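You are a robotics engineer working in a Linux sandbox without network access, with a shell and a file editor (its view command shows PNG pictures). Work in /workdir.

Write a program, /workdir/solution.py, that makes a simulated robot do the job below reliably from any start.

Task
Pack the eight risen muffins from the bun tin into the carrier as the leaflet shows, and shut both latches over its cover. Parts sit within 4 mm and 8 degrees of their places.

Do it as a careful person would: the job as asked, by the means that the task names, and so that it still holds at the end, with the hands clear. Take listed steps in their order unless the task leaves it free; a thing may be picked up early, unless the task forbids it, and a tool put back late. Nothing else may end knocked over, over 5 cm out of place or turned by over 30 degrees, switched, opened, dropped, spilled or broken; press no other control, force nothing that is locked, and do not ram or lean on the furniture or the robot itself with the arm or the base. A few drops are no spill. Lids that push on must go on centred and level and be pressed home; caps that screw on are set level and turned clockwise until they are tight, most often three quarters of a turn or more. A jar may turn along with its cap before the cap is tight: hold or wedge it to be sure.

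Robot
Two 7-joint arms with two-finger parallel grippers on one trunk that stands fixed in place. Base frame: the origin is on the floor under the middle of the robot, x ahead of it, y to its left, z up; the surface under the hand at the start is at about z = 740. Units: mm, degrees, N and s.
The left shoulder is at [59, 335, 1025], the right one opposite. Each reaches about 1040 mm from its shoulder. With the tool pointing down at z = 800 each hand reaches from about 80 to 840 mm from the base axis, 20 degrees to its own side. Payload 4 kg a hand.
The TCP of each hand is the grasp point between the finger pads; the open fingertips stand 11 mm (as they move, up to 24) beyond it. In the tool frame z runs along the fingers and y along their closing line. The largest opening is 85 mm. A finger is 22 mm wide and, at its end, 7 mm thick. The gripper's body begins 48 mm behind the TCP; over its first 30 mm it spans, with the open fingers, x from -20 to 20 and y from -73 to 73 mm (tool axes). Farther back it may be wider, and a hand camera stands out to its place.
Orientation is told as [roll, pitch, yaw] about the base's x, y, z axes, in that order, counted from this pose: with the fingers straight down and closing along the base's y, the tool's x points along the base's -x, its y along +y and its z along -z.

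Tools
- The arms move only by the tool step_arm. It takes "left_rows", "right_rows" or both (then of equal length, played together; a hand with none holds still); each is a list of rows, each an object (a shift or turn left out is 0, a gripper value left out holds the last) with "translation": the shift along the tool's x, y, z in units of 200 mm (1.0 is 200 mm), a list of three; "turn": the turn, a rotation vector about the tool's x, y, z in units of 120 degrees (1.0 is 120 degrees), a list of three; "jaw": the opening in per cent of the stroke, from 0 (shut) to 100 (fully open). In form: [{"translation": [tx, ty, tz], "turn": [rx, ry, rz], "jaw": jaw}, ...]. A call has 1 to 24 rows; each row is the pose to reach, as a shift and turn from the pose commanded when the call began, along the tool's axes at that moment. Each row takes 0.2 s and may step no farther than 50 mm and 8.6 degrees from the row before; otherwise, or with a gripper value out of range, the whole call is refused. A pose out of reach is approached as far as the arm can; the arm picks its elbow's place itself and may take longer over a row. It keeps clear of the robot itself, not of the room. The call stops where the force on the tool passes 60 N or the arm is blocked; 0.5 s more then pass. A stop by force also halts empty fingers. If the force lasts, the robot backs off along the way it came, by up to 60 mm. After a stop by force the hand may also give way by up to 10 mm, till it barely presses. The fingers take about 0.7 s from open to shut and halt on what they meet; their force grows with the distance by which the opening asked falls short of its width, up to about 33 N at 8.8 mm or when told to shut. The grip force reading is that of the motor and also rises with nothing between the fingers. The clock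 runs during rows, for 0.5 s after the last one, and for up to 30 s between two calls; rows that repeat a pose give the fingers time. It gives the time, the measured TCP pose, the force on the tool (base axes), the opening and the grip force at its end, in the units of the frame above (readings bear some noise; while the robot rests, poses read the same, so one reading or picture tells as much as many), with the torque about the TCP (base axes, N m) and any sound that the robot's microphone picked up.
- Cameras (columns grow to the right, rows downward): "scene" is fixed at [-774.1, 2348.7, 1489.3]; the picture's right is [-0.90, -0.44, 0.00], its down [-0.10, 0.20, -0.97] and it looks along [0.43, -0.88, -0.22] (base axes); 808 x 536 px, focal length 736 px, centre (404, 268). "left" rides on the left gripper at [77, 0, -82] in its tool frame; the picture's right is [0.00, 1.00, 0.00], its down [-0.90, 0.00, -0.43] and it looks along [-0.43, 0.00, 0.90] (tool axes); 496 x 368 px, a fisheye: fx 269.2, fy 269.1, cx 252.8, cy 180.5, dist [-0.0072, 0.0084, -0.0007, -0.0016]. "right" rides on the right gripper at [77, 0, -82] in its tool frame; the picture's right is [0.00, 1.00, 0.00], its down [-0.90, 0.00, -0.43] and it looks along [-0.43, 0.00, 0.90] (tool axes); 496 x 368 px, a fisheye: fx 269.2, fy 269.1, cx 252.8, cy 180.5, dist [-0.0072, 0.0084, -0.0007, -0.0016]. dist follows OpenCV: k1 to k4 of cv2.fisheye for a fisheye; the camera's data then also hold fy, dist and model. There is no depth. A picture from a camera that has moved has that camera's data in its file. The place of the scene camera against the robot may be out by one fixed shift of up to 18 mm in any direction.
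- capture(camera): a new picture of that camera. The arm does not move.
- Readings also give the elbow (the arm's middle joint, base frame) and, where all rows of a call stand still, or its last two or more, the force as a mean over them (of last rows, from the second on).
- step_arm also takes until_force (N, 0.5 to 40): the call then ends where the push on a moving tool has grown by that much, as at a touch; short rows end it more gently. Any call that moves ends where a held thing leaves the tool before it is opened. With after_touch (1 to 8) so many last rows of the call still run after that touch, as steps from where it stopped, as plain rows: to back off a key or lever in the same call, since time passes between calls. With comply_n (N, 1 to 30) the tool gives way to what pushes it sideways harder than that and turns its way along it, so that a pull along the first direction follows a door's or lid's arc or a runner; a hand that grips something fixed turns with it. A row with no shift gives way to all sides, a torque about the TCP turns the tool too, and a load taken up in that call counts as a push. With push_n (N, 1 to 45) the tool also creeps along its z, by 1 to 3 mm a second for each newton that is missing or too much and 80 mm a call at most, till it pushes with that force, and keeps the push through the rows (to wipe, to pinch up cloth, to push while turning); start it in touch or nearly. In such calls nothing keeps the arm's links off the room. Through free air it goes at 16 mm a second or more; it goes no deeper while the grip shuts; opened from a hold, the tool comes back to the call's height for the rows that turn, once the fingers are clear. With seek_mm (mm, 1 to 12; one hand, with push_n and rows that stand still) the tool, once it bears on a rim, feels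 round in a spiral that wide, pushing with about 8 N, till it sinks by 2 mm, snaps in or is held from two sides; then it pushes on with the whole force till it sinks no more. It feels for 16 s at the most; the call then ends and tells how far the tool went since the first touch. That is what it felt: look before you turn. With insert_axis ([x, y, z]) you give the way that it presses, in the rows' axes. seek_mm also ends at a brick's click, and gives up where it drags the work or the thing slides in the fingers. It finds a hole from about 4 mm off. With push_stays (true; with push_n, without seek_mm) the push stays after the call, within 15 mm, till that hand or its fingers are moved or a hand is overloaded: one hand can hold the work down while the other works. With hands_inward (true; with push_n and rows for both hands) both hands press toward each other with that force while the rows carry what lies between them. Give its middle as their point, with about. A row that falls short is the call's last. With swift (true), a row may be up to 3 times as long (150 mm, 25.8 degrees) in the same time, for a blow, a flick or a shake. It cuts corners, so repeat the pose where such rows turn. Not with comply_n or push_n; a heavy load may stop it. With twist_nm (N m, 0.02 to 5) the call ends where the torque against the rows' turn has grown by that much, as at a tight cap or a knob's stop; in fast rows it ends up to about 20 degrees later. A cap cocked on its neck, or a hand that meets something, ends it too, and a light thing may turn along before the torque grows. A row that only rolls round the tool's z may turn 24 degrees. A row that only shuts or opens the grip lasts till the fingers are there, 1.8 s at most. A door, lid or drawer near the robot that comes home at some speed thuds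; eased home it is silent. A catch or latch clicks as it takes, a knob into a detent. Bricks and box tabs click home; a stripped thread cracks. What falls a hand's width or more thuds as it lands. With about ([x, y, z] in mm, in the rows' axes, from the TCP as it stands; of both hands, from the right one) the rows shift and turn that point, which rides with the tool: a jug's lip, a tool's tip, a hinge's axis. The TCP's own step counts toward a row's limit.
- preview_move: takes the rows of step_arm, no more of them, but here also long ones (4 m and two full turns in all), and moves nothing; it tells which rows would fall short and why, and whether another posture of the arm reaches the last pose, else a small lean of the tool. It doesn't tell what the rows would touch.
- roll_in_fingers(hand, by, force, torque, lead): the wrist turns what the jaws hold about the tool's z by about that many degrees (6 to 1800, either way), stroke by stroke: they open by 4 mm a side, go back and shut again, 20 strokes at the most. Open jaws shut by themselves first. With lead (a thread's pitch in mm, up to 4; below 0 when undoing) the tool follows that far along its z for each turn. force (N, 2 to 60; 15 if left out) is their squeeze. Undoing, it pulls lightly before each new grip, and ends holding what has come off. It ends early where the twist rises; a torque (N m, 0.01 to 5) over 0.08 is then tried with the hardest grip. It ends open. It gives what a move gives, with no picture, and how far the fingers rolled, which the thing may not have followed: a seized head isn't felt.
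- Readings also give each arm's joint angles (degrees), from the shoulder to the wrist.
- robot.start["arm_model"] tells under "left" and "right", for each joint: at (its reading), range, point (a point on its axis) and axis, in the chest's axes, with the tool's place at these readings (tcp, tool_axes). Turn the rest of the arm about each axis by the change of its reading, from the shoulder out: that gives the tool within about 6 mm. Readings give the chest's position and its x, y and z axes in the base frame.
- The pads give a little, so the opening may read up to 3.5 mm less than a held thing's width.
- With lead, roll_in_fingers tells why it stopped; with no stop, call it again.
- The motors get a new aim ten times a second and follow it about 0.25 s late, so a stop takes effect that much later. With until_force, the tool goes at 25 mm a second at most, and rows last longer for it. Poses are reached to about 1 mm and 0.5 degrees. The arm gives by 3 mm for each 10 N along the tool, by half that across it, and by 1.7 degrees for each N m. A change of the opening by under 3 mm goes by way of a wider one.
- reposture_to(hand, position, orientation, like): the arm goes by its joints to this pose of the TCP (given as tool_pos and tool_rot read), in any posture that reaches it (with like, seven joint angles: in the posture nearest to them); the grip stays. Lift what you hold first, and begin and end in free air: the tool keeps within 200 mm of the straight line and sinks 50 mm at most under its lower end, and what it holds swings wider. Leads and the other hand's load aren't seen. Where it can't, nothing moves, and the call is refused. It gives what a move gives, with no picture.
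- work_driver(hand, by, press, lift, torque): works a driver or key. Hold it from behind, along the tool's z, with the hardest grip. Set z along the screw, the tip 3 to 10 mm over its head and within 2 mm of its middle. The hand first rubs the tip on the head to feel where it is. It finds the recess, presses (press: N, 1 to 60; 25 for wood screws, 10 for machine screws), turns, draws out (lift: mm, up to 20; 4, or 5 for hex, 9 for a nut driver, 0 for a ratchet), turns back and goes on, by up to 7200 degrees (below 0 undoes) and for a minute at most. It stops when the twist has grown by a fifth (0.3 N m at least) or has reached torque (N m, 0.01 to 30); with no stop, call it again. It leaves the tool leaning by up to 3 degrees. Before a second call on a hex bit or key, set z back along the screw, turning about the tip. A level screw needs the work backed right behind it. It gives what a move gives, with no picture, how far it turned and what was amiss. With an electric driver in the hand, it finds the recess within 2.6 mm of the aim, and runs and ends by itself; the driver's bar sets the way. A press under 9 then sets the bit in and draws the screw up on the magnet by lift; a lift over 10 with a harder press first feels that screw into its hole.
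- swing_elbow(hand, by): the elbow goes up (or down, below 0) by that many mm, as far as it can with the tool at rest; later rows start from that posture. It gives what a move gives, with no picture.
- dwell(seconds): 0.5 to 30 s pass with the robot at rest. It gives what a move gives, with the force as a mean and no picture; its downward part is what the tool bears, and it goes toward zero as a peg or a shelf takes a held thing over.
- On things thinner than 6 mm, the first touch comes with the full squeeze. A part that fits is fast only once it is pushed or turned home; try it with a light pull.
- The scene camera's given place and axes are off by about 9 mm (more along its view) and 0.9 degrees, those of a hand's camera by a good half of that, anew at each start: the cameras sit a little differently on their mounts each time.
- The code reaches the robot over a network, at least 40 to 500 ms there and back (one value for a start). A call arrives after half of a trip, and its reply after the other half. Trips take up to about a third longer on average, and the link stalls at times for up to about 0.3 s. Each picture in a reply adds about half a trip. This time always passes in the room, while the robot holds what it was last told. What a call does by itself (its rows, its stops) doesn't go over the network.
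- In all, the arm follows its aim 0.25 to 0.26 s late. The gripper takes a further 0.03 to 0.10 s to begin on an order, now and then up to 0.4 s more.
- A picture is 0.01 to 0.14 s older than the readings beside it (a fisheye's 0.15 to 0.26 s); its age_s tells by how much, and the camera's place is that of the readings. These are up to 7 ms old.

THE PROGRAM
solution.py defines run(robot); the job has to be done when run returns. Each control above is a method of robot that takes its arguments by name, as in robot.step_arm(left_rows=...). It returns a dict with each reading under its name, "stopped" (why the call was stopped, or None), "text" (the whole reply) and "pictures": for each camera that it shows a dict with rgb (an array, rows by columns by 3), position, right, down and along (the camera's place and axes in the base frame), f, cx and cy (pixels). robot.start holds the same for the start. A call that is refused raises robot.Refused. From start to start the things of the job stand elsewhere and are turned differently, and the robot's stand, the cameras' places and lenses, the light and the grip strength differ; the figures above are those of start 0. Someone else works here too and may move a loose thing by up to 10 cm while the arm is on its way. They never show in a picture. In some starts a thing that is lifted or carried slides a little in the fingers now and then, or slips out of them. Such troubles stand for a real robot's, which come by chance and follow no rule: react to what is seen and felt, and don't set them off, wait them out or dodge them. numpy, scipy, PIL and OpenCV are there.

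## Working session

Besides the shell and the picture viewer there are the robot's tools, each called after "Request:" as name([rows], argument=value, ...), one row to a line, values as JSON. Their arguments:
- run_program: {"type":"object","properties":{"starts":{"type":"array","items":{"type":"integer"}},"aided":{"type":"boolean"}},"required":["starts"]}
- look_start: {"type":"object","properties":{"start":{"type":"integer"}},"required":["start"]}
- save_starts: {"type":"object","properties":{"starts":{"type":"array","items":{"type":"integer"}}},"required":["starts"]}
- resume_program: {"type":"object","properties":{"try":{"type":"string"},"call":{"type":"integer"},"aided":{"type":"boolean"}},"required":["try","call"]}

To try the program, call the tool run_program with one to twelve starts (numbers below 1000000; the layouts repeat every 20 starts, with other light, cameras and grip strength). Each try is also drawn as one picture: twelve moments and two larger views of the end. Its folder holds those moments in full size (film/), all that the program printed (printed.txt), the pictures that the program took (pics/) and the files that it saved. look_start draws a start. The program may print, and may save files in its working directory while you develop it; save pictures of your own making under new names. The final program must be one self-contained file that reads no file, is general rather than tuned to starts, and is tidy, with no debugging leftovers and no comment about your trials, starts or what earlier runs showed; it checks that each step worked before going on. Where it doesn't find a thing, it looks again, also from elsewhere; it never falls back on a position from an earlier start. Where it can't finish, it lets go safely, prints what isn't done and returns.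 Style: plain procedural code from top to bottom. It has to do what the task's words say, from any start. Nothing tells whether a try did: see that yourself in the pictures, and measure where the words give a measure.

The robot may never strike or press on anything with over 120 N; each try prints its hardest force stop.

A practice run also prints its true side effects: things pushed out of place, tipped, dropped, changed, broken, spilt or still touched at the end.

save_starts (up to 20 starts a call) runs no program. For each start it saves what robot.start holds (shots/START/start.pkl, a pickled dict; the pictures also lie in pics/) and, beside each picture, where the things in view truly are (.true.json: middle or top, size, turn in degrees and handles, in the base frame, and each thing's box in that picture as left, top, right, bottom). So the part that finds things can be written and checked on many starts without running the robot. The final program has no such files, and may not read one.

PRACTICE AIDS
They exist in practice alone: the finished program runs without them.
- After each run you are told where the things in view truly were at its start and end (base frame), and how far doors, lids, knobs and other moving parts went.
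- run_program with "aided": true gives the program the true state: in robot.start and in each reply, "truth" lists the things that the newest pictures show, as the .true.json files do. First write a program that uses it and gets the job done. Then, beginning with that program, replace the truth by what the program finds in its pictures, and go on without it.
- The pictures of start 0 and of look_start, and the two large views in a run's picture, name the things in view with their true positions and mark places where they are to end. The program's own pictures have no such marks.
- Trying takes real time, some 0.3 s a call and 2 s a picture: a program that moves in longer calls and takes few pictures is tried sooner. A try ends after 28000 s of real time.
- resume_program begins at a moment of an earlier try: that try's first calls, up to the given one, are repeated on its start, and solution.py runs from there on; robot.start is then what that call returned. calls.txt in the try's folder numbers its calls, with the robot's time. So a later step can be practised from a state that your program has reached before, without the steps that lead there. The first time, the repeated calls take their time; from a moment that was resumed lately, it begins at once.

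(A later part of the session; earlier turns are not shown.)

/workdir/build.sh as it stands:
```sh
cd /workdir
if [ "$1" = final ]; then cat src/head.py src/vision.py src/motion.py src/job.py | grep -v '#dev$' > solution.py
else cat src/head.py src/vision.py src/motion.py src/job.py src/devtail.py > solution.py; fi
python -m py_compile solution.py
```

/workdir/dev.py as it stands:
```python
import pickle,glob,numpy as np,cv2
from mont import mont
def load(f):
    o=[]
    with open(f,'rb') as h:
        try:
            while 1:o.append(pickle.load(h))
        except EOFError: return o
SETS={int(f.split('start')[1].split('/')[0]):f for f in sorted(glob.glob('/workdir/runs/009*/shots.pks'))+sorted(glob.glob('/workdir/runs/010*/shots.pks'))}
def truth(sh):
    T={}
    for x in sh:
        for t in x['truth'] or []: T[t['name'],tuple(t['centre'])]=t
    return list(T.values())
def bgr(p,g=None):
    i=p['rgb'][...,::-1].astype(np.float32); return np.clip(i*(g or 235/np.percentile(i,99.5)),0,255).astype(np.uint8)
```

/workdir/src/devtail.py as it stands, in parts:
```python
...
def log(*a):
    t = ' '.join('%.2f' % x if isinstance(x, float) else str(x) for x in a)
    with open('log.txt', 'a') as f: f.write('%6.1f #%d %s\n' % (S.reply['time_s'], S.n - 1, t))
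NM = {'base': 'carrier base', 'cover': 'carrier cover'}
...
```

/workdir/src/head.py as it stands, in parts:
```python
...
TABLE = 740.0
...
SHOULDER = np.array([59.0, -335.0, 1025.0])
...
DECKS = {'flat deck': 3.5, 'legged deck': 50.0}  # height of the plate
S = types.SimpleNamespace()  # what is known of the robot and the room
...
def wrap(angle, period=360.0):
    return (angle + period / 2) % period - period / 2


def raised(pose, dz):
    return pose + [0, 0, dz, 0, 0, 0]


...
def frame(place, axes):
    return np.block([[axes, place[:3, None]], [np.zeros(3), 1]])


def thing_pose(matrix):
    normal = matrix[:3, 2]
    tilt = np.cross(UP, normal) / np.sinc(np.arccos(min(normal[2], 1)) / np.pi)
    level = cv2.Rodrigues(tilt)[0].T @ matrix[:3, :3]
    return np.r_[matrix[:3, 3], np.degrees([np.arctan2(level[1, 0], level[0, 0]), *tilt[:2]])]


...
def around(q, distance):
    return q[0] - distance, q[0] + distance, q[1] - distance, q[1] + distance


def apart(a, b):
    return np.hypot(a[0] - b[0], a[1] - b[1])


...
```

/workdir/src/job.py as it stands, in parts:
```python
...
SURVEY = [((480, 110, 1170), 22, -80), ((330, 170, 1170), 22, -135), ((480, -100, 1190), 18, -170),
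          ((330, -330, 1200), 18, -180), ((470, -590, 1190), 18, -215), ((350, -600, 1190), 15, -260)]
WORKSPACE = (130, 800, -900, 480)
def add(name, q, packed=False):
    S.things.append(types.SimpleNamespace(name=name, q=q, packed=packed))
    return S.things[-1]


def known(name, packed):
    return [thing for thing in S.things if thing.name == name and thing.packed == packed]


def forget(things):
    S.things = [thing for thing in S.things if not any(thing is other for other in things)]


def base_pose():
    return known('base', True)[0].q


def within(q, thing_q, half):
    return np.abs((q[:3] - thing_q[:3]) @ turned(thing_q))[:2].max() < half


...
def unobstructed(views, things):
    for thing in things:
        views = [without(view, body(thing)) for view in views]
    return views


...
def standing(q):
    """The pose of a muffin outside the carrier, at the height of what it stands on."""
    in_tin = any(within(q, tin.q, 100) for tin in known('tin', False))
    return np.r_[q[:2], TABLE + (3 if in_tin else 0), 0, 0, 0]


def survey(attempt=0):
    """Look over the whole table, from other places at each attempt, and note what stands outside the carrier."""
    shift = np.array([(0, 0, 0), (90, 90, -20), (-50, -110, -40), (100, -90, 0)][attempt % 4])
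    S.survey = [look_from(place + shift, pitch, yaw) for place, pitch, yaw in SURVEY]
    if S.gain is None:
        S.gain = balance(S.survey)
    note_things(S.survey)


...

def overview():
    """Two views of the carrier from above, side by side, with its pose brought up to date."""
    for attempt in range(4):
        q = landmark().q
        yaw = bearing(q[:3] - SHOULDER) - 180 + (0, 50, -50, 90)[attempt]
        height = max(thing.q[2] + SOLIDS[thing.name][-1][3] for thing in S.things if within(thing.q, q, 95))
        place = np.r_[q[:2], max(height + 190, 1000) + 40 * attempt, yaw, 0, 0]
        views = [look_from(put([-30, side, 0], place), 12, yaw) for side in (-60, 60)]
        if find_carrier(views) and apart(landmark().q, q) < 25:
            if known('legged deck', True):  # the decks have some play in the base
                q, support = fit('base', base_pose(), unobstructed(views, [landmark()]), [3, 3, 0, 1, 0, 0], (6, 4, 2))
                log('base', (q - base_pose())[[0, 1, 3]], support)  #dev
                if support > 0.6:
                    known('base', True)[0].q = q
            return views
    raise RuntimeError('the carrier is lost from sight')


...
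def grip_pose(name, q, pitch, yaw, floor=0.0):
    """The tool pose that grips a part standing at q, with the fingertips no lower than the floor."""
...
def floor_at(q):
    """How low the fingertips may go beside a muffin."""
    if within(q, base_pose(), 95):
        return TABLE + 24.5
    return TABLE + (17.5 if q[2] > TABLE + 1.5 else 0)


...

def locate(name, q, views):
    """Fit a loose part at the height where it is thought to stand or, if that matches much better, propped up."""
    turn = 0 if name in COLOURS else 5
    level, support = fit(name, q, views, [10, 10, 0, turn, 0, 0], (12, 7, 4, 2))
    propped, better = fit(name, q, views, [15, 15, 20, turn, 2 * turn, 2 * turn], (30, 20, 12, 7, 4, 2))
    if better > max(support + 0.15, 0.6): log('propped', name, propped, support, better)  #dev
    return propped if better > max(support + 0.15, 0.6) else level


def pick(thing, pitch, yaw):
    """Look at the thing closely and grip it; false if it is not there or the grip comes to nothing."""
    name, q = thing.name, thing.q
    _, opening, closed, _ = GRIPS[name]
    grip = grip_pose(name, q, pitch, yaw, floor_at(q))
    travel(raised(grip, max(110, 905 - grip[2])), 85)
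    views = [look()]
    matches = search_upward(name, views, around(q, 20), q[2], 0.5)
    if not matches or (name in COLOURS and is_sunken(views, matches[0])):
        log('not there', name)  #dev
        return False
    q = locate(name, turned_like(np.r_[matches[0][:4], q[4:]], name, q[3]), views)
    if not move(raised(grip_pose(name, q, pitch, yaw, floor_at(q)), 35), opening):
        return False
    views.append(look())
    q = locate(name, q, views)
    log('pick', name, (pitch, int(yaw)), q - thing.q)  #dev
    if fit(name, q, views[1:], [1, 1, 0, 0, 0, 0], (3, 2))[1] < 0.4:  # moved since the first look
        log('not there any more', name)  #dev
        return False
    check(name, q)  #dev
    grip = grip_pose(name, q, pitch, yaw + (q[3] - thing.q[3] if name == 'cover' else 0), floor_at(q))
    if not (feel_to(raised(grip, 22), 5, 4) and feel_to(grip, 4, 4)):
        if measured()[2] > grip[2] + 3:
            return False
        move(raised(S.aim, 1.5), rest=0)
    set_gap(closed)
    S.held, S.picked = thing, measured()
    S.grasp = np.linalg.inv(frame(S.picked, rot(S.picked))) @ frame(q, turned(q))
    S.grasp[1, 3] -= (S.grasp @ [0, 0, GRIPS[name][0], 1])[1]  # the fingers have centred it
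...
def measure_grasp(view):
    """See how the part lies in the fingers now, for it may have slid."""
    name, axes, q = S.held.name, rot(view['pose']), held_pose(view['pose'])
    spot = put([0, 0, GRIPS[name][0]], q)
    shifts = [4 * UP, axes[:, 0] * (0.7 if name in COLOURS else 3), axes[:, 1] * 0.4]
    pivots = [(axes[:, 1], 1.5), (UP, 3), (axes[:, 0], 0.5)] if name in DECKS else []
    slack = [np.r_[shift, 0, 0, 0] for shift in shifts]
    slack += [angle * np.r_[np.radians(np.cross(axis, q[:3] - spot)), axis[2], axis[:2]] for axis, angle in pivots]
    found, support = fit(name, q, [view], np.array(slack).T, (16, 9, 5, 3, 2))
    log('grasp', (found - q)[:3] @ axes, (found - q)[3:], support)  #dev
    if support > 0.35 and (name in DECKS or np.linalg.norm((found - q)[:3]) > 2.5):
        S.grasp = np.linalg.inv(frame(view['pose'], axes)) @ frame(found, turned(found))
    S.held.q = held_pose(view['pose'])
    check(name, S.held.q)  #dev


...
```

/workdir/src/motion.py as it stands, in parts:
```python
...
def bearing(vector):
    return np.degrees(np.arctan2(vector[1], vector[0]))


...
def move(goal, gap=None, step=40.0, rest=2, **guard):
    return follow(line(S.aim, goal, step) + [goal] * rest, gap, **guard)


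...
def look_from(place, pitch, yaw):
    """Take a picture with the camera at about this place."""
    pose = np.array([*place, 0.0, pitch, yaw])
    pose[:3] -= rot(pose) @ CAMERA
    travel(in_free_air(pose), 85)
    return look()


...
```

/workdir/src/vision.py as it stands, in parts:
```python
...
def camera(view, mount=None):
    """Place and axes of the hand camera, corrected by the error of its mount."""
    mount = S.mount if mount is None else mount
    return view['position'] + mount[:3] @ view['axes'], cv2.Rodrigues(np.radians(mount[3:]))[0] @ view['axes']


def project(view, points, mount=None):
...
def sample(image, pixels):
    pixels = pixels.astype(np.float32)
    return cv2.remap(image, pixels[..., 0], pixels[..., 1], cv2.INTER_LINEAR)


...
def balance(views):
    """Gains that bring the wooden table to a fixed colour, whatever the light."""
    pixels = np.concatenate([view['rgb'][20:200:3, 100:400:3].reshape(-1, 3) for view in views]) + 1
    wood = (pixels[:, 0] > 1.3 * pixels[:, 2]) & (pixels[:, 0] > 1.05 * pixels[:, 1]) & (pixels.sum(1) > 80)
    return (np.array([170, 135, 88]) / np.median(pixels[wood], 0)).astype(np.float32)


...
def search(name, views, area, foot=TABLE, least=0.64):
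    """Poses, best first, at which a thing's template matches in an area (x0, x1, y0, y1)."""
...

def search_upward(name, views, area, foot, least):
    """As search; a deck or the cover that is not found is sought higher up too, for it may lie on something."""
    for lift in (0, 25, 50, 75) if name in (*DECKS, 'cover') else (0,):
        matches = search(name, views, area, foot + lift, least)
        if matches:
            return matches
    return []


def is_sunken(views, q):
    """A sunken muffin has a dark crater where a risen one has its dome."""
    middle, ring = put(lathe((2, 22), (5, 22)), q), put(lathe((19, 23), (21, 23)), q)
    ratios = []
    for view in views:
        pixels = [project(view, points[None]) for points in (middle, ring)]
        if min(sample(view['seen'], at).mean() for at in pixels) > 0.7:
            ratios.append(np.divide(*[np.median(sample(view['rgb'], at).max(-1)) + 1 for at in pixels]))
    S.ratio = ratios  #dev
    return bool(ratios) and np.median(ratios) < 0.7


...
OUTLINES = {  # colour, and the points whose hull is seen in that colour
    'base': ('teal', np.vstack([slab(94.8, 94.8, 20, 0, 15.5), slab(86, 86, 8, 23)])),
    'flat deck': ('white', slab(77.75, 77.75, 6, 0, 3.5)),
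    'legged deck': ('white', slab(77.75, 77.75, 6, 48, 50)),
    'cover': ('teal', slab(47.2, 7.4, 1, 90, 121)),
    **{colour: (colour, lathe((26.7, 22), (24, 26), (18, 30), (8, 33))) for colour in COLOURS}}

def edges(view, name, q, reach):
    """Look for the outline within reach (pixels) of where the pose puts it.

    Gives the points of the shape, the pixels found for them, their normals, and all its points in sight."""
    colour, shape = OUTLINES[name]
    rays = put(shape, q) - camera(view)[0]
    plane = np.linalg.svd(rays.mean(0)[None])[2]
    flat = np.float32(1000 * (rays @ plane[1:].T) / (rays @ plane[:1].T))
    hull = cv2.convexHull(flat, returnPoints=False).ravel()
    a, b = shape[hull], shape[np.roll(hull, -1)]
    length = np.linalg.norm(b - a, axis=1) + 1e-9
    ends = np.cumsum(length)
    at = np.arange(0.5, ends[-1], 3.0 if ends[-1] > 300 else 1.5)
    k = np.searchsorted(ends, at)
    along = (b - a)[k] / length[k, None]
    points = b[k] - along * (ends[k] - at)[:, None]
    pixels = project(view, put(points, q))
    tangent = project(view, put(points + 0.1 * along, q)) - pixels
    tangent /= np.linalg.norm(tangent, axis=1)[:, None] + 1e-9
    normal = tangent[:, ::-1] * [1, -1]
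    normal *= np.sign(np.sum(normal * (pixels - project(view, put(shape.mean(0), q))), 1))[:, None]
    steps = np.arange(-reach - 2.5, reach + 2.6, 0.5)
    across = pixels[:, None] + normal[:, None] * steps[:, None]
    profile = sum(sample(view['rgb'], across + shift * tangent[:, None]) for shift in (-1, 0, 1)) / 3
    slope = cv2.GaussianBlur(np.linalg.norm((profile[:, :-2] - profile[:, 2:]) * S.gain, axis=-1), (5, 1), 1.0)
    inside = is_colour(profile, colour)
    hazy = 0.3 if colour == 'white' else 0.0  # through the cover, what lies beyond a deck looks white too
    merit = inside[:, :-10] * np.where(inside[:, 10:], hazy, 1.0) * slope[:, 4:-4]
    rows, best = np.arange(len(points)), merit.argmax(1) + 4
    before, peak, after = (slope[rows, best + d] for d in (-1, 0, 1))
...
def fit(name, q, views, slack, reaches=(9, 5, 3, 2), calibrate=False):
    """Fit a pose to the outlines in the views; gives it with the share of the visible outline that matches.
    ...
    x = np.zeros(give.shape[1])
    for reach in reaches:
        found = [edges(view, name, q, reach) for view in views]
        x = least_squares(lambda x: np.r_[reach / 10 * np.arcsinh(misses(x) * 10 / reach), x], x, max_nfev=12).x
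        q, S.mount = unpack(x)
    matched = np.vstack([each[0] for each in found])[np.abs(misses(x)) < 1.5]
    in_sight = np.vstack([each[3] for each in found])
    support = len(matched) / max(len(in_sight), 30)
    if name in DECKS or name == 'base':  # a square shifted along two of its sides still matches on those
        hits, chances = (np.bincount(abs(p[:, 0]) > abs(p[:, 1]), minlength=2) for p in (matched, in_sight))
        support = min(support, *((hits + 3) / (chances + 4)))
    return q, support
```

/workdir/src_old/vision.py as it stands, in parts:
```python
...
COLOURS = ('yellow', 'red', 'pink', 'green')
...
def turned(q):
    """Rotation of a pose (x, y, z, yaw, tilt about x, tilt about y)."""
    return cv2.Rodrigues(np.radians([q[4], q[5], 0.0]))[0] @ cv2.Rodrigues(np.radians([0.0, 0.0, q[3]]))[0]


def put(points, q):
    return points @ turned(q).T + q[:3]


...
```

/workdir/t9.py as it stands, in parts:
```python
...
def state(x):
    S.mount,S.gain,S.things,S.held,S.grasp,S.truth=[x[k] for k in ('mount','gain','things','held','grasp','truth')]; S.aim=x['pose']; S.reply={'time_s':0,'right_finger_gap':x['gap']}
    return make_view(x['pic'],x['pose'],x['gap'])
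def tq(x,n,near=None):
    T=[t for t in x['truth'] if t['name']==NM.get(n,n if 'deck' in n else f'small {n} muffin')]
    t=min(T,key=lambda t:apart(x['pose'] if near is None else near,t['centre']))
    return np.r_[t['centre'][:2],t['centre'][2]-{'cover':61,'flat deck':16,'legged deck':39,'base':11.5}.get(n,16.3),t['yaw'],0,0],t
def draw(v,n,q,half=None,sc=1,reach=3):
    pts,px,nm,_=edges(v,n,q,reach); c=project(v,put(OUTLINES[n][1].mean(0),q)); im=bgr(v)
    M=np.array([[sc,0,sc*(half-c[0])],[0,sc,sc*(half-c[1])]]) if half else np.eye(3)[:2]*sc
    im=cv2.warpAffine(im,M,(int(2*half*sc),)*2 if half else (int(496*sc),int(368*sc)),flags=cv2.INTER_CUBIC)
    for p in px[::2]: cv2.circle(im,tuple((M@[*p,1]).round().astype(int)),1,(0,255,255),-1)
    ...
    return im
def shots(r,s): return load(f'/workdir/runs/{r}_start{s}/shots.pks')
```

View /workdir/v/a.png

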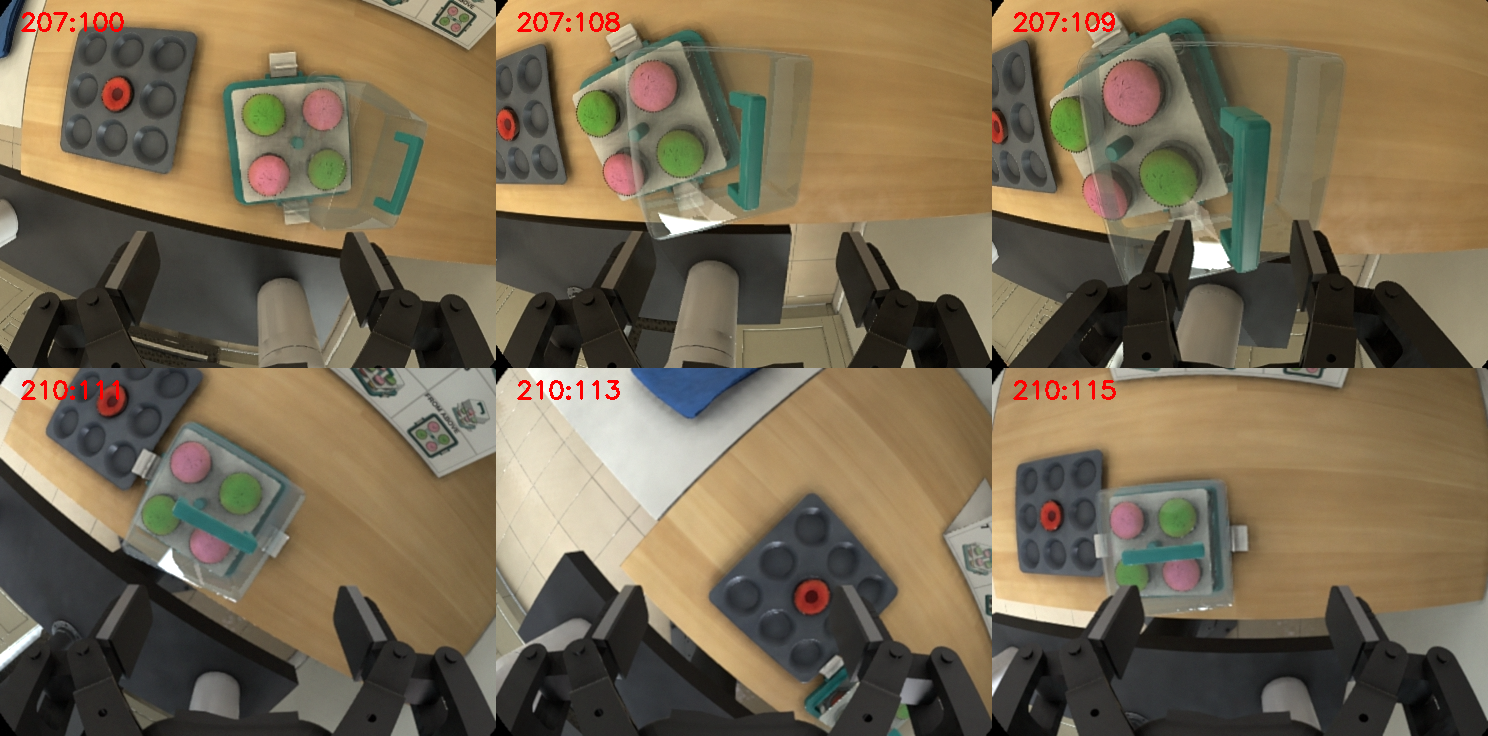

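```bash
cd /workdir && python - <<'E'
p='src/vision.py'; s=open(p).read()
s=s.replace("""    points = b[k] - along * (ends[k] - at)[:, None]
""","""    points = b[k] - along * (ends[k] - at)[:, None]
    if name == 'cover':  # the handle is an arch
        points[:, 2] = np.maximum(points[:, 2], np.where(np.abs(points[:, 0]) < ARCH[0], ARCH[1], 0))
""")
s=s.replace("""

def edges(view""","""
ARCH = (38, 112)  # half the width and the height of the opening under the cover's handle


def edges(view""")
s=s.replace("""    if name in DECKS or name == 'base':  # a square shifted along two of its sides still matches on those
        hits, chances = (np.bincount(abs(p[:, 0]) > abs(p[:, 1]), minlength=2) for p in (matched, in_sight))
""","""    if name not in COLOURS:  # a box shifted along two of its sides still matches on those
        half = OUTLINES[name][1].max(0)
        hits, chances = (np.bincount(np.abs(p[:, :2]) @ [1, -1] > half[0] - half[1] - 1, minlength=2)
                         for p in (matched, in_sight))
""")
open(p,'w').write(s)
E
sh build.sh; cat > t22.py <<'E'
exec(open('t9.py').read())
np.set_printoptions(precision=1,suppress=True)
X=shots('027',207)
V=[state(X[i]) for i in (100,101,108,109)]
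print(tq(X[108],'cover')[1])
for z in (108,110,112,114,116):
    ARCH=(38,z)
    q,s=fit('cover',np.array([344.5,-339.7,780.8,-3.3,29.2,0.5]),V,[30,30,30,5,10,10],(12,7,4,2,2))
    print(z,q,put([0,0,61],q),round(s,2))
ARCH=(38,112)
q,s=fit('cover',np.array([344.5,-339.7,780.8,-3.3,29.2,0.5]),V,[30,30,30,5,10,10],(12,7,4,2,2))
cv2.imwrite('v/a.png',np.hstack([draw(V[0],'cover',q,55,4),draw(V[2],'cover',q,73.4,3)[:440,:440],draw(V[3],'cover',q,110,2)]))
E
python t22.py
```

```text
{'name': 'carrier cover', 'centre': [348.0, -370.0, 838.0], 'size': [188.0, 188.0, 122.0], 'yaw': 177.0, 'tilt': 28, 'foot_top_z': [740.0, 937.0]}
108 [ 351.  -338.1  786.5   -2.4   30.    -1.9] [ 349.1 -368.6  839.3] 0.6
110 [ 350.7 -338.4  786.1   -2.5   29.9   -1.7] [ 348.9 -368.8  839. ] 0.77
112 [ 350.8 -338.6  786.    -2.4   29.7   -1.8] [ 349.  -368.8  839. ] 0.78
114 [ 351.  -338.7  786.1   -2.4   29.6   -1.9] [ 349.1 -368.8  839.1] 0.65
116 [ 350.9 -338.4  786.2   -2.4   29.9   -1.8] [ 349.1 -368.7  839.1] 0.56
```

View /workdir/v/a.png

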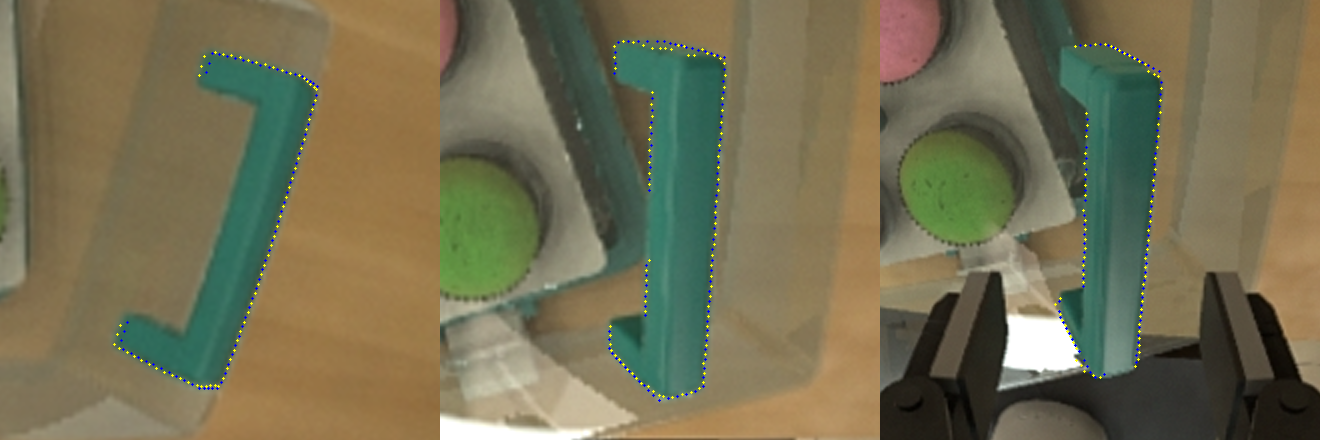

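```bash
cd /workdir && python - <<'E'
p='src/vision.py'; s=open(p).read()
s=s.replace("""    if name == 'cover':  # the handle is an arch
        points[:, 2] = np.maximum(points[:, 2], np.where(np.abs(points[:, 0]) < ARCH[0], ARCH[1], 0))
""","")
s=s.replace("""    steps = np.arange(-reach""","""    if name == 'cover':  # the handle is an arch
        points[:, 2] = np.maximum(points[:, 2], 111 * (np.abs(points[:, 0]) < 36))
        pixels = project(view, put(points, q))
    steps = np.arange(-reach""")
s=s.replace("""ARCH = (38, 112)  # half the width and the height of the opening under the cover's handle
""","")
a=s.index("def search_upward"); b=s.index("def is_sunken")
s=s[:a]+s[b:]
s+='''

def pivoting(q, spot, turns):
    """Slack for a fit that lets a thing turn about a spot; turns are pairs of an axis and an angle."""
    return [angle * np.r_[np.radians(np.cross(axis, q[:3] - spot)), axis[2], axis[:2]] for axis, angle in turns]


def locate(name, q, views):
    """Fit a loose part as standing level or, if that matches much better, as propped up on something."""
    if name in COLOURS:
        level = fit(name, q, views, [10, 10, 0, 0, 0, 0], (12, 7, 4, 2))
        propped = fit(name, q, views, [10, 10, 10, 0, 0, 0], (12, 7, 4, 2))
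        return propped if propped[1] > max(level[1] + 0.15, 0.6) else level
    top = np.array([0, 0, OUTLINES[name][1][:, 2].max()])
    spot = put(top, q)
    level = fit(name, np.r_[spot[:2], TABLE, q[3], 0, 0], views, [10, 10, 0, 5, 0, 0], (12, 7, 4, 2))
    fits = [(level[0], level[1] + 0.15)]
    for roll in (0, -25, 25) if name == 'cover' else (0,):
        if max(support for _, support in fits) < 1:
            axes = turned(q) @ turned([0, 0, 0, 0, roll, 0])
            start = thing_pose(frame(spot - axes @ top, axes))
            slack = [*np.eye(6)[:3] * 20, *pivoting(start, spot, zip(np.eye(3), (10, 10, 5)))]
            found, support = fit(name, start, views, np.array(slack).T, (30, 20, 12, 7, 4, 2))
            if support > 0.6 and found[2] > TABLE - 3:
                fits.append((found, support))
    return max(fits[1:] + [level], key=lambda each: each[1] + 0.15 * (each is level))


def find(name, views, area):
    """Pose and support of a deck or the cover, which may lie on something; None if it is not in the area."""
    fits = []
    for lift in (0, 25, 50, 75):
        for q in search(name, views, area, TABLE + lift, 0.5)[:2]:
            fits.append(locate(name, q, views))
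            if fits[-1][1] > 0.7:
                return fits[-1]
    return max(fits, key=lambda each: each[1], default=None)
'''
open(p,'w').write(s)
p='src/job.py'; s=open(p).read()
a=s.index("def locate("); b=s.index("def pick(")
s=s[:a]+s[b:]
open(p,'w').write(s)
E
sh build.sh; cat > t23.py <<'E'
exec(open('t9.py').read())
import time,re
np.set_printoptions(precision=1,suppress=True)
# survey views: find() against truth
for f in sorted(sum([glob.glob(f'runs/{r}/shots.pks') for r in sys.argv[2:]],[])):
    X=load(f); ends=[int(m) for m in re.findall(r'#(\d+) things',open(f.replace('shots.pks','log.txt')).read())]
    for e in ends[1:12]:
        idx=range(0,6) if e==9 else range(e-5,e+1)
        V=[state(X[i]) for i in idx]; state(X[e+1])
        T={t['name']:t for i in idx for t in X[i]['truth']}
        for name in ('legged deck','flat deck','cover'):
            t=T.get(NM.get(name,name))
            if not t or known(name,True): continue
            if sys.argv[1]=='tilt' and t['tilt']<1 and t['centre'][2] in (756,779,801): continue
            W=unobstructed(V,known('legged deck',False)) if name=='flat deck' else V
            t0=time.time(); r=find(name,W,WORKSPACE)
            if r is None: print(f[5:17],e,name,'NONE',t['centre'],t['tilt']); continue
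            q,s=r; d=put([0,0,t['size'][2]/2],q)-t['centre']
            if sys.argv[1]=='tilt' or s<0.75 or np.linalg.norm(d)>3: print(f[5:17],e,name[:4],d,'tilt %.0f/%d sup %.2f %.1fs'%(np.hypot(*q[4:]),t['tilt'],s,time.time()-t0))
E
python t23.py tilt '027*' 2>&1 | tail -50
```

```text
027_start200 19 flat [-0.   1.1 -0.1] tilt 15/15 sup 0.94 1.7s
027_start200 29 flat [-0.4  1.1  0.5] tilt 15/14 sup 0.90 1.1s
027_start200 63 legg [ 0.4  0.6 -4. ] tilt 0/3 sup 0.85 1.1s
027_start200 73 legg [-0.8  0.5 -4. ] tilt 0/2 sup 0.81 1.0s
027_start200 107 cove [-0.4 -0.7 -0.4] tilt 6/8 sup 0.96 2.1s
027_start200 117 cove [-1.2  3.5  0.2] tilt 11/7 sup 0.91 2.0s
027_start201 63 legg [ 0.3 -0.4 -1.4] tilt 4/4 sup 0.92 1.0s
027_start201 107 cove [-0.4  0.2 -0.7] tilt 28/28 sup 0.92 4.3s
027_start201 117 cove [-0.2 -0.5 -0.7] tilt 27/28 sup 0.93 2.1s
027_start202 19 flat [-0.1  0.3  0.1] tilt 16/16 sup 0.93 1.1s
027_start202 29 flat [0.  0.2 0.1] tilt 16/16 sup 0.90 1.1s
027_start202 39 flat [-0.2  0.3  0.1] tilt 16/16 sup 0.92 1.0s
027_start202 83 legg [ 0.3  0.4 -1.5] tilt 2/3 sup 0.95 1.0s
027_start202 93 legg [-0.2 -0.1 -1. ] tilt 2/2 sup 0.93 1.0s
027_start202 137 cove [ 0.4  0.3 -1.2] tilt 20/21 sup 0.77 4.4s
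027_start202 147 cove [ 1.1 -0.7 -1.3] tilt 21/21 sup 0.90 1.9s
027_start204 19 flat [-0.1 -0.9  0.2] tilt 12/12 sup 0.95 1.0s
027_start204 29 flat [-0.4 -0.4 -0.4] tilt 12/12 sup 0.90 1.3s
027_start204 63 legg [ 0.5 -0.  -4. ] tilt 0/3 sup 0.84 1.2s
027_start204 73 legg [-0.6 -1.3 -4. ] tilt 0/2 sup 0.88 0.6s
027_start204 127 cove [ 2.6  0.1 -0.6] tilt 15/14 sup 0.83 2.2s
027_start206 19 flat [ 0.6  0.3 -0.9] tilt 17/16 sup 0.89 1.0s
027_start206 29 flat [ 0.8  0.4 -0.6] tilt 17/16 sup 0.86 1.1s
027_start206 39 flat [ 0.5  0.4 -0.6] tilt 17/16 sup 0.94 1.1s
027_start206 49 flat [ 0.5  0.2 -0.3] tilt 17/16 sup 0.89 1.1s
027_start206 59 flat [ 0.4  0.4 -1.1] tilt 17/16 sup 0.92 1.1s
027_start206 69 flat [ 0.7  0.3 -0.6] tilt 17/16 sup 0.91 1.1s
027_start206 79 flat [ 0.6  0.4 -0.4] tilt 17/16 sup 0.96 1.0s
027_start206 89 flat [ 0.8  0.4 -0.3] tilt 17/16 sup 0.87 1.0s
027_start206 99 flat [ 0.6  0.4 -0.9] tilt 17/16 sup 0.91 1.1s
Traceback (most recent call last):
  File "/workdir/t23.py", line 9, in <module>
    V=[state(X[i]) for i in idx]; state(X[e+1])
                                        ~^^^^^
IndexError: list index out of range
```

```bash
cd /workdir && sed -i 's/state(X\[e+1\])/state(X[min(e+1,len(X)-1)])/' t23.py && python t23.py tilt 027_start207 027_start209 027_start210 2>&1 | tail -30; echo NORMAL; python t23.py all '024*' '026*' 2>&1 | grep -v 173 | tail -30
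```

```text
027_start207 73 legg [ 1.  -0.2 -1.5] tilt 3/2 sup 0.97 1.5s
027_start207 107 cove [ 1.4  0.5 -0.4] tilt 29/28 sup 0.87 6.5s
027_start207 117 cove [ -0.6 -15.3 -37. ] tilt 0/28 sup 0.30 18.6s
027_start207 127 cove [ -0.8 -11.   -5.1] tilt 16/28 sup 0.66 17.2s
027_start207 137 cove [ 0.4  3.2 -3.4] tilt 31/28 sup 0.79 2.2s
027_start207 147 cove [ 1.1  1.  -1.8] tilt 29/29 sup 0.86 4.3s
027_start209 19 flat [1.6 0.9 1.2] tilt 4/5 sup 0.93 1.2s
027_start209 29 flat [1.  1.1 1.4] tilt 16/16 sup 0.86 1.2s
027_start209 107 cove [ 1.   0.6 -1.8] tilt 6/6 sup 0.91 1.8s
027_start209 117 cove [ 0.8  0.3 -1.6] tilt 6/6 sup 0.91 1.9s
027_start210 29 flat [0.3 0.2 0.5] tilt 9/9 sup 0.86 1.1s
027_start210 63 legg [ 0.7 -0.7 -4. ] tilt 0/2 sup 0.88 0.6s
027_start210 73 legg [ 1.4  0.2 -0.7] tilt 6/7 sup 0.93 1.0s
027_start210 107 cove [-4.8 -3.5 -6. ] tilt 22/27 sup 0.72 2.1s
027_start210 117 cove [-3.8 -5.  -1.4] tilt 9/13 sup 0.90 2.1s
027_start210 139 cove [-0.5 -0.8 -1.5] tilt 12/14 sup 0.83 2.0s
027_start210 161 cove [ 0.1  0.4 -1.8] tilt 13/14 sup 0.92 6.5s
027_start210 185 cove [-0.5 -0.2 -0.4] tilt 12/14 sup 0.87 1.9s
027_start210 209 cove [-3.5 -2.6 -3.4] tilt 11/14 sup 0.90 2.1s
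NORMAL
```

```bash
cd /workdir && python - <<'E'
p='src/job.py'; s=open(p).read()
a=s.index("def survey("); b=s.index("def overview(")
s=s[:a]+'''def survey(attempt):
    """Look over the whole table, from other places at each attempt, and note what stands on it."""
    shift = np.array([(0, 0, 0), (90, 90, -20), (-50, -110, -40), (100, -90, 0)][attempt % 4])
    views = [look_from(place + shift, pitch, yaw) for place, pitch, yaw in SURVEY]
    if S.gain is None:
        S.gain = balance(views)
    note_things(views)
    return views


def note_things(views):
    """Note the leaflet and the tin and, once the camera is calibrated, the parts that are not packed."""
    for name, area in (('leaflet', (480, 840, -500, 150)), ('tin', WORKSPACE)):
        for q in search(name, views, area, least=0.55)[:1]:
            forget(known(name, False))
            add(name, q)
    carrier = [thing for thing in S.things if thing.packed]
    if not carrier:
        return
    for name in ('legged deck', 'flat deck', 'cover'):
        if not known(name, True):
            alike = known('legged deck', False) if name == 'flat deck' else []
            q, support = find(name, unobstructed(views, alike), WORKSPACE)
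            log('found', name, q, support)  #dev
            if support > 0.4:
                forget(known(name, False))
                add(name, q)
    forget([thing for thing in S.things if thing.name in COLOURS + ('sunken',) and not within(thing.q, base_pose(), 95)])
    views = unobstructed(views, carrier)
    for colour in COLOURS:
        for q in search(colour, views, WORKSPACE):
            add('sunken' if is_sunken(views, q) else colour, standing(q))
    log('things', ' '.join('%s(%d,%d)' % (t.name[:4], *t.q[:2]) for t in S.things))  #dev


def calibrate():
    """Find the base, and from views of it all round the error of the camera's mount."""
    for attempt in range(4):
        table = survey(attempt)
        matches = search('base', table, WORKSPACE, least=0.55)
        if not matches:
            continue
        q, views = matches[0], []
        for turn, height, offset, pitch in ((-270, 290, 0, 15), (-190, 245, 60, 0), (-110, 330, 30, 15), (-30, 240, 80, 0)):
            yaw = bearing(q[:3] - SHOULDER) + turn
            views.append(look_from(put([-offset, 0, height], np.r_[q[:3], yaw, 0, 0]), pitch, yaw))
        q, support = fit('base', q, views, [10, 10, 0, 5, 0, 0], (20, 12, 6, 3, 2, 2), calibrate=True)
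        log('calibrate', q, support, S.mount)  #dev
        if support > 0.65:
            q = fit('base', q, views + table, [2, 2, 0, 2, 0, 0], (6, 3, 2, 2), calibrate=True)[0]
            log('calibrate', q, S.mount)  #dev
            add('base', q, packed=True)
            note_things(table)
            return
        S.mount = np.zeros(6)
    raise RuntimeError('the base was not found')


'''+s[b:]
a=s.index("    matches = search_upward(name, views, around(q, 20)"); b=s.index("    if not move(raised(grip_pose(name, q, pitch, yaw, floor_at(q)), 35)")
s=s[:a]+'''    q, support = locate(name, q, views)
    if support < 0.45 or (name in COLOURS and is_sunken(views, q)):
        log('not there', name, support)  #dev
        return False
'''+s[b:]
s=s.replace("""    q = locate(name, q, views)
    log('pick', name, (pitch, int(yaw)), q - thing.q)  #dev
""","""    q = locate(name, q, views)[0]
    log('pick', name, (pitch, int(yaw)), q - thing.q, 'propped' if q[2] != thing.q[2] else '')  #dev
""")
s=s.replace("yaw + (q[3] - thing.q[3] if name == 'cover' else 0)","yaw + (wrap(q[3] - thing.q[3]) if name == 'cover' else 0)")
s=s.replace("""    slack = [np.r_[shift, 0, 0, 0] for shift in shifts]
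    slack += [angle * np.r_[np.radians(np.cross(axis, q[:3] - spot)), axis[2], axis[:2]] for axis, angle in pivots]
""","""    slack = [np.r_[shift, 0, 0, 0] for shift in shifts] + pivoting(q, spot, pivots)
""")
open(p,'w').write(s)
p='src/vision.py'; s=open(p).read()
s=s.replace('''    """Pose and support of a deck or the cover, which may lie on something; None if it is not in the area."""
    fits = []
''','''    """Search an area for a deck or the cover, also higher up, for it may lie on something; gives pose and support."""
    fits = [(None, 0)]
''').replace("    return max(fits, key=lambda each: each[1], default=None)","    return max(fits, key=lambda each: each[1])")
s=s.replace("""        level = fit(name, q, views, [10, 10, 0, 0, 0, 0], (12, 7, 4, 2))
        propped = fit(name, q, views, [10, 10, 10, 0, 0, 0], (12, 7, 4, 2))
""","""        level = fit(name, q, views, [10, 10, 0, 0, 0, 0], (16, 12, 7, 4, 2))
        propped = fit(name, level[0], views, [10, 10, 10, 0, 0, 0], (12, 7, 4, 2))
""")
open(p,'w').write(s)
E
sh build.sh; cat > t24.py <<'E'
exec(open('t9.py').read())
import time,re
np.set_printoptions(precision=1,suppress=True)
R={};G=[]
for f in sorted(sum([glob.glob(f'runs/{r}/shots.pks') for r in sys.argv[1:]],[])):
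    X=load(f); L=open(f.replace('shots.pks','log.txt')).read()
    for e,name in re.findall(r'#(\d+) pick (\w+(?: deck)?)',L):
        e=int(e); V=[state(X[e-1]),state(X[e])]
        th=min(known(name,False),key=lambda t:apart(t.q,X[e]['pose']))
        q1,s1=locate(name,th.q,V[:1]); q2,s2=locate(name,q1,V); s3=fit(name,q2,V[1:],[1,1,0,0,0,0],(3,2))[1]
        try: T,t=tq(X[e],name,q2)
        except ValueError: continue
        d=put([0,0,t['size'][2]/2],q2)-t['centre']; odd=q2[2]!=th.q[2] or q1[2]!=th.q[2]
        R.setdefault(name if name not in COLOURS else 'muffin',[]).append((s1,s2,s3,np.hypot(*d[:2])))
        if min(s1,s3)<0.6 or np.linalg.norm(d)>2.5 or (odd and t['tilt']<1 and t['centre'][2] in (756,759,779,801)): print(f[5:17],e,name[:4],d,'z1 %.0f tilt %.0f %.0f/%d sup %.2f %.2f %.2f'%(q1[2],np.hypot(*q1[4:]),np.hypot(*q2[4:]),t['tilt'],s1,s2,s3))
np.set_printoptions(precision=2)
for k,v in R.items(): print(k,len(v),np.percentile(v,[0,5,50,100],axis=0).T.tolist().__str__()[:0],*np.percentile(v,[0,5,50,100],axis=0).T)
E
python t24.py '024*' 2>&1 | tail -30;  python t24.py '027*' 2>&1 | tail -30
```

```text
024_start108 21 yell [-62.1  57.6   0.5] z1 740 tilt 0 0/0 sup 1.00 0.50 0.00
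024_start108 69 cove [ 1.2  4.1 -0.8] z1 741 tilt 2 4/0 sup 0.71 0.62 0.53
024_start141 59 cove [3.4 0.3 1.5] z1 743 tilt 14 4/0 sup 0.97 0.81 0.70
024_start142 59 cove [ 2.2 -1.9  0.8] z1 738 tilt 6 4/0 sup 0.91 0.66 0.61
024_start144 59 cove [1.2 1.1 0. ] z1 745 tilt 15 0/0 sup 0.98 0.60 0.67
024_start144 69 cove [0.7 0.6 0. ] z1 748 tilt 17 0/0 sup 0.99 0.61 0.70
024_start146 41 pink [40.6 49.5  0.5] z1 740 tilt 0 0/0 sup 0.99 0.49 0.00
024_start146 69 cove [ 0.2 -0.5  0. ] z1 745 tilt 15 0/0 sup 0.95 0.66 0.80
024_start147 59 cove [-7.3  0.4 -2.9] z1 740 tilt 4 6/0 sup 0.69 0.76 0.70
024_start157 59 cove [ 0.4 -0.5  0. ] z1 738 tilt 5 0/0 sup 0.80 0.48 0.42
024_start159 59 cove [-1.5  0.6  0. ] z1 740 tilt 0 0/0 sup 0.75 0.53 0.36
024_start159 69 cove [ 0.2 -0.5  0. ] z1 741 tilt 2 0/0 sup 0.88 0.47 0.49
024_start163 69 cove [0.3 0.6 0. ] z1 747 tilt 11 0/0 sup 0.83 0.60 0.66
flat deck 13  [0.86 0.87 0.9  0.93] [0.91 0.91 0.93 0.95] [0.88 0.89 0.92 0.94] [0.05 0.18 0.49 1.06]
muffin 98  [0.8  0.9  0.99 1.  ] [0.49 0.78 0.96 1.  ] [0.   0.75 0.95 1.  ] [ 0.12  0.16  0.53 84.68]
legged deck 12  [0.97 0.98 0.99 0.99] [0.94 0.96 0.99 0.99] [0.97 0.97 0.98 0.99] [0.14 0.19 0.57 1.32]
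cover 14  [0.65 0.67 0.84 0.99] [0.47 0.47 0.64 0.88] [0.36 0.4  0.68 0.96] [0.28 0.45 1.32 7.28]
027_start200 109 cove [-1.9 -1.1 -3.1] z1 748 tilt 3 6/8 sup 0.83 0.76 0.76
027_start200 119 cove [ 3.3 -1.2 -0.5] z1 749 tilt 5 5/7 sup 0.90 0.88 0.83
027_start201 31 flat [-0.3 -0.2 -0.2] z1 763 tilt 1 0/0 sup 0.95 0.96 0.95
027_start201 89 cove [0.4 0.2 0. ] z1 746 tilt 10 0/0 sup 0.84 0.68 0.67
027_start201 99 cove [ 0.4 -0.2  0. ] z1 745 tilt 13 0/0 sup 0.87 0.57 0.57
027_start201 109 cove [-88.6  88.3 -37. ] z1 740 tilt 0 0/28 sup 0.35 0.23 0.07
027_start202 51 flat [-0.2 -0.2  0. ] z1 740 tilt 0 0/0 sup 0.70 0.64 0.59
027_start202 119 cove [0.1 0.  0. ] z1 737 tilt 6 0/0 sup 0.71 0.50 0.50
027_start202 129 cove [0.7 0.6 0. ] z1 743 tilt 10 0/0 sup 0.88 0.57 0.61
027_start202 139 cove [ 98. 285. -29.] z1 740 tilt 0 0/21 sup 0.00 0.00 0.00
027_start204 99 cove [-52.7 -11.    0. ] z1 743 tilt 14 0/0 sup 0.97 0.25 0.00
027_start204 109 cove [ 4.7 -1.7  2.3] z1 744 tilt 8 9/0 sup 0.73 0.86 0.88
027_start207 21 flat [ 0.1 -0.2 -0.1] z1 763 tilt 0 0/0 sup 0.91 0.93 0.92
027_start207 31 flat [-0.3 -0.7 -0.2] z1 763 tilt 0 0/0 sup 0.94 0.93 0.91
027_start207 99 cove [-0.4 -0.3  0. ] z1 741 tilt 11 0/0 sup 0.99 0.55 0.57
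027_start207 119 cove [ 88.5 121.3 -37. ] z1 740 tilt 0 0/28 sup 0.38 0.28 0.21
027_start207 129 cove [ 89.3 120.3 -37. ] z1 740 tilt 0 0/28 sup 0.25 0.22 0.13
027_start207 139 cove [-0.7  1.  -0.5] z1 784 tilt 31 29/28 sup 0.83 0.66 0.53
027_start209 99 cove [ 1.6 -0.4  0. ] z1 743 tilt 13 0/0 sup 0.88 0.67 0.82
027_start210 99 cove [1.1 1.  0. ] z1 737 tilt 3 0/0 sup 0.86 0.77 0.91
027_start210 109 cove [-1.   0.8 -0.7] z1 780 tilt 24 25/27 sup 0.97 0.78 0.58
flat deck 33  [0.7  0.85 0.9  0.95] [0.64 0.78 0.92 0.96] [0.59 0.87 0.91 0.96] [0.08 0.18 0.49 1.21]
muffin 56  [0.84 0.87 1.   1.  ] [0.79 0.83 0.97 1.  ] [0.7  0.76 0.95 1.  ] [0.12 0.18 0.59 1.62]
legged deck 20  [0.94 0.95 0.99 0.99] [0.91 0.92 0.98 0.99] [0.86 0.94 0.98 0.99] [0.07 0.16 0.57 0.96]
cover 34  [0.   0.32 0.89 0.99] [0.   0.23 0.77 0.99] [0.   0.05 0.79 0.98] [  0.09   0.2    1.17 301.38]
```

```bash
cd /workdir && cat > t25.py <<'E'
exec(open('t9.py').read())
np.set_printoptions(precision=1,suppress=True)
ims=[]
for r,s,e in (('024',144,59),('024',147,59),('024',157,59)):
    X=shots(r,s); V=[state(X[e-1]),state(X[e])]; T,t=tq(X[e],'cover')
    q,su=fit('cover',T,V,[10,10,0,5,0,0],(12,7,4,2)); print(q-T,su)
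    a=draw(V[0],'cover',q,70,4,5)[:,190:370]; b=draw(V[1],'cover',q,112,2.5,5)[:,170:390]; ims+=[a,b]
cv2.imwrite('v/a.png',np.hstack(ims))
E
python t25.py
```

```text
[ 1.2  1.1  0.  -0.5  0.   0. ] 0.6015625
[ 0.2 -0.8  0.  -0.4  0.   0. ] 0.49230769230769234
[ 0.4 -0.5  0.  -0.1  0.   0. ] 0.4765625
```

View /workdir/v/a.png

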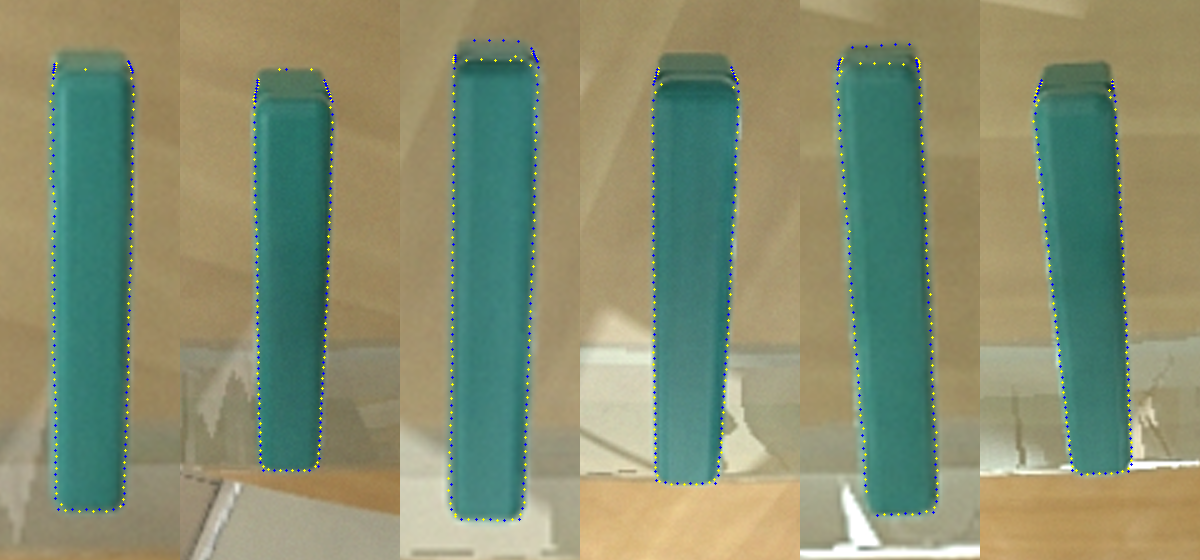

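```bash
cd /workdir && cat > t26.py <<'E'
exec(open('t9.py').read())
import re
np.set_printoptions(precision=2,suppress=True,linewidth=200)
A=[];B=[];C=[]
for f in sorted(sum([glob.glob(f'runs/{r}/shots.pks') for r in ('024*','026*','018*')],[])):
    X=load(f); L=open(f.replace('shots.pks','log.txt')).read()
    for e in re.findall(r'#(\d+) pick cover',L)[:1]:
        e=int(e); V=[state(X[e-1]),state(X[e])]; T,t=tq(X[e],'cover')
        q=fit('cover',T,V,[10,10,0,5,0,0],(4,2))[0]
        for v in V+[state(X[e+1]),state(X[e+2])]:
            if v is not V[0] and v is not V[1]:
                T,t=tq(X[e+1] if v['pose'] is X[e+1]['pose'] else X[e+2],'cover'); q=fit('cover',T,[v],[2,2,2,1,0,0],(4,2))[0]
            sg=np.sign((camera(v)[0]-q[:3])@turned(q)[:,0])
            for pts,out in (([[sg*47,y,z] for y in (-3,0,3) for z in (97,100)],A),([[sg*52,y,90] for y in (-3,0,3)],B if v is V[0] or v is V[1] else C)):
                r,g,b=np.median(sample(v['rgb'],project(v,put(pts,q)[None]))[0],0)*S.gain+2; out.append((np.log(r/g),np.log(b/g),g))
for k in (A,B,C): print(np.percentile(k,[0,2,10,50,90,98,100],axis=0).T)
E
python t26.py
```

```text
[[ -0.71  -0.62  -0.53  -0.3   -0.09   0.     0.01]
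 [ -0.32  -0.31  -0.28  -0.2   -0.14  -0.1    0.  ]
 [  2.    40.19  85.81 117.84 147.32 164.45 170.59]]
[[  0.13   0.13   0.14   0.16   0.18   0.2    0.21]
 [ -0.43  -0.42  -0.4   -0.38  -0.36  -0.35  -0.35]
 [ 88.85  90.35 103.62 123.31 131.4  138.28 139.68]]
[[ -0.41  -0.32  -0.05   0.01   0.11   0.42   0.43]
 [ -0.71  -0.69  -0.44  -0.14  -0.12   0.04   0.07]
 [  2.     2.    99.43 120.19 143.38 146.58 147.06]]
```

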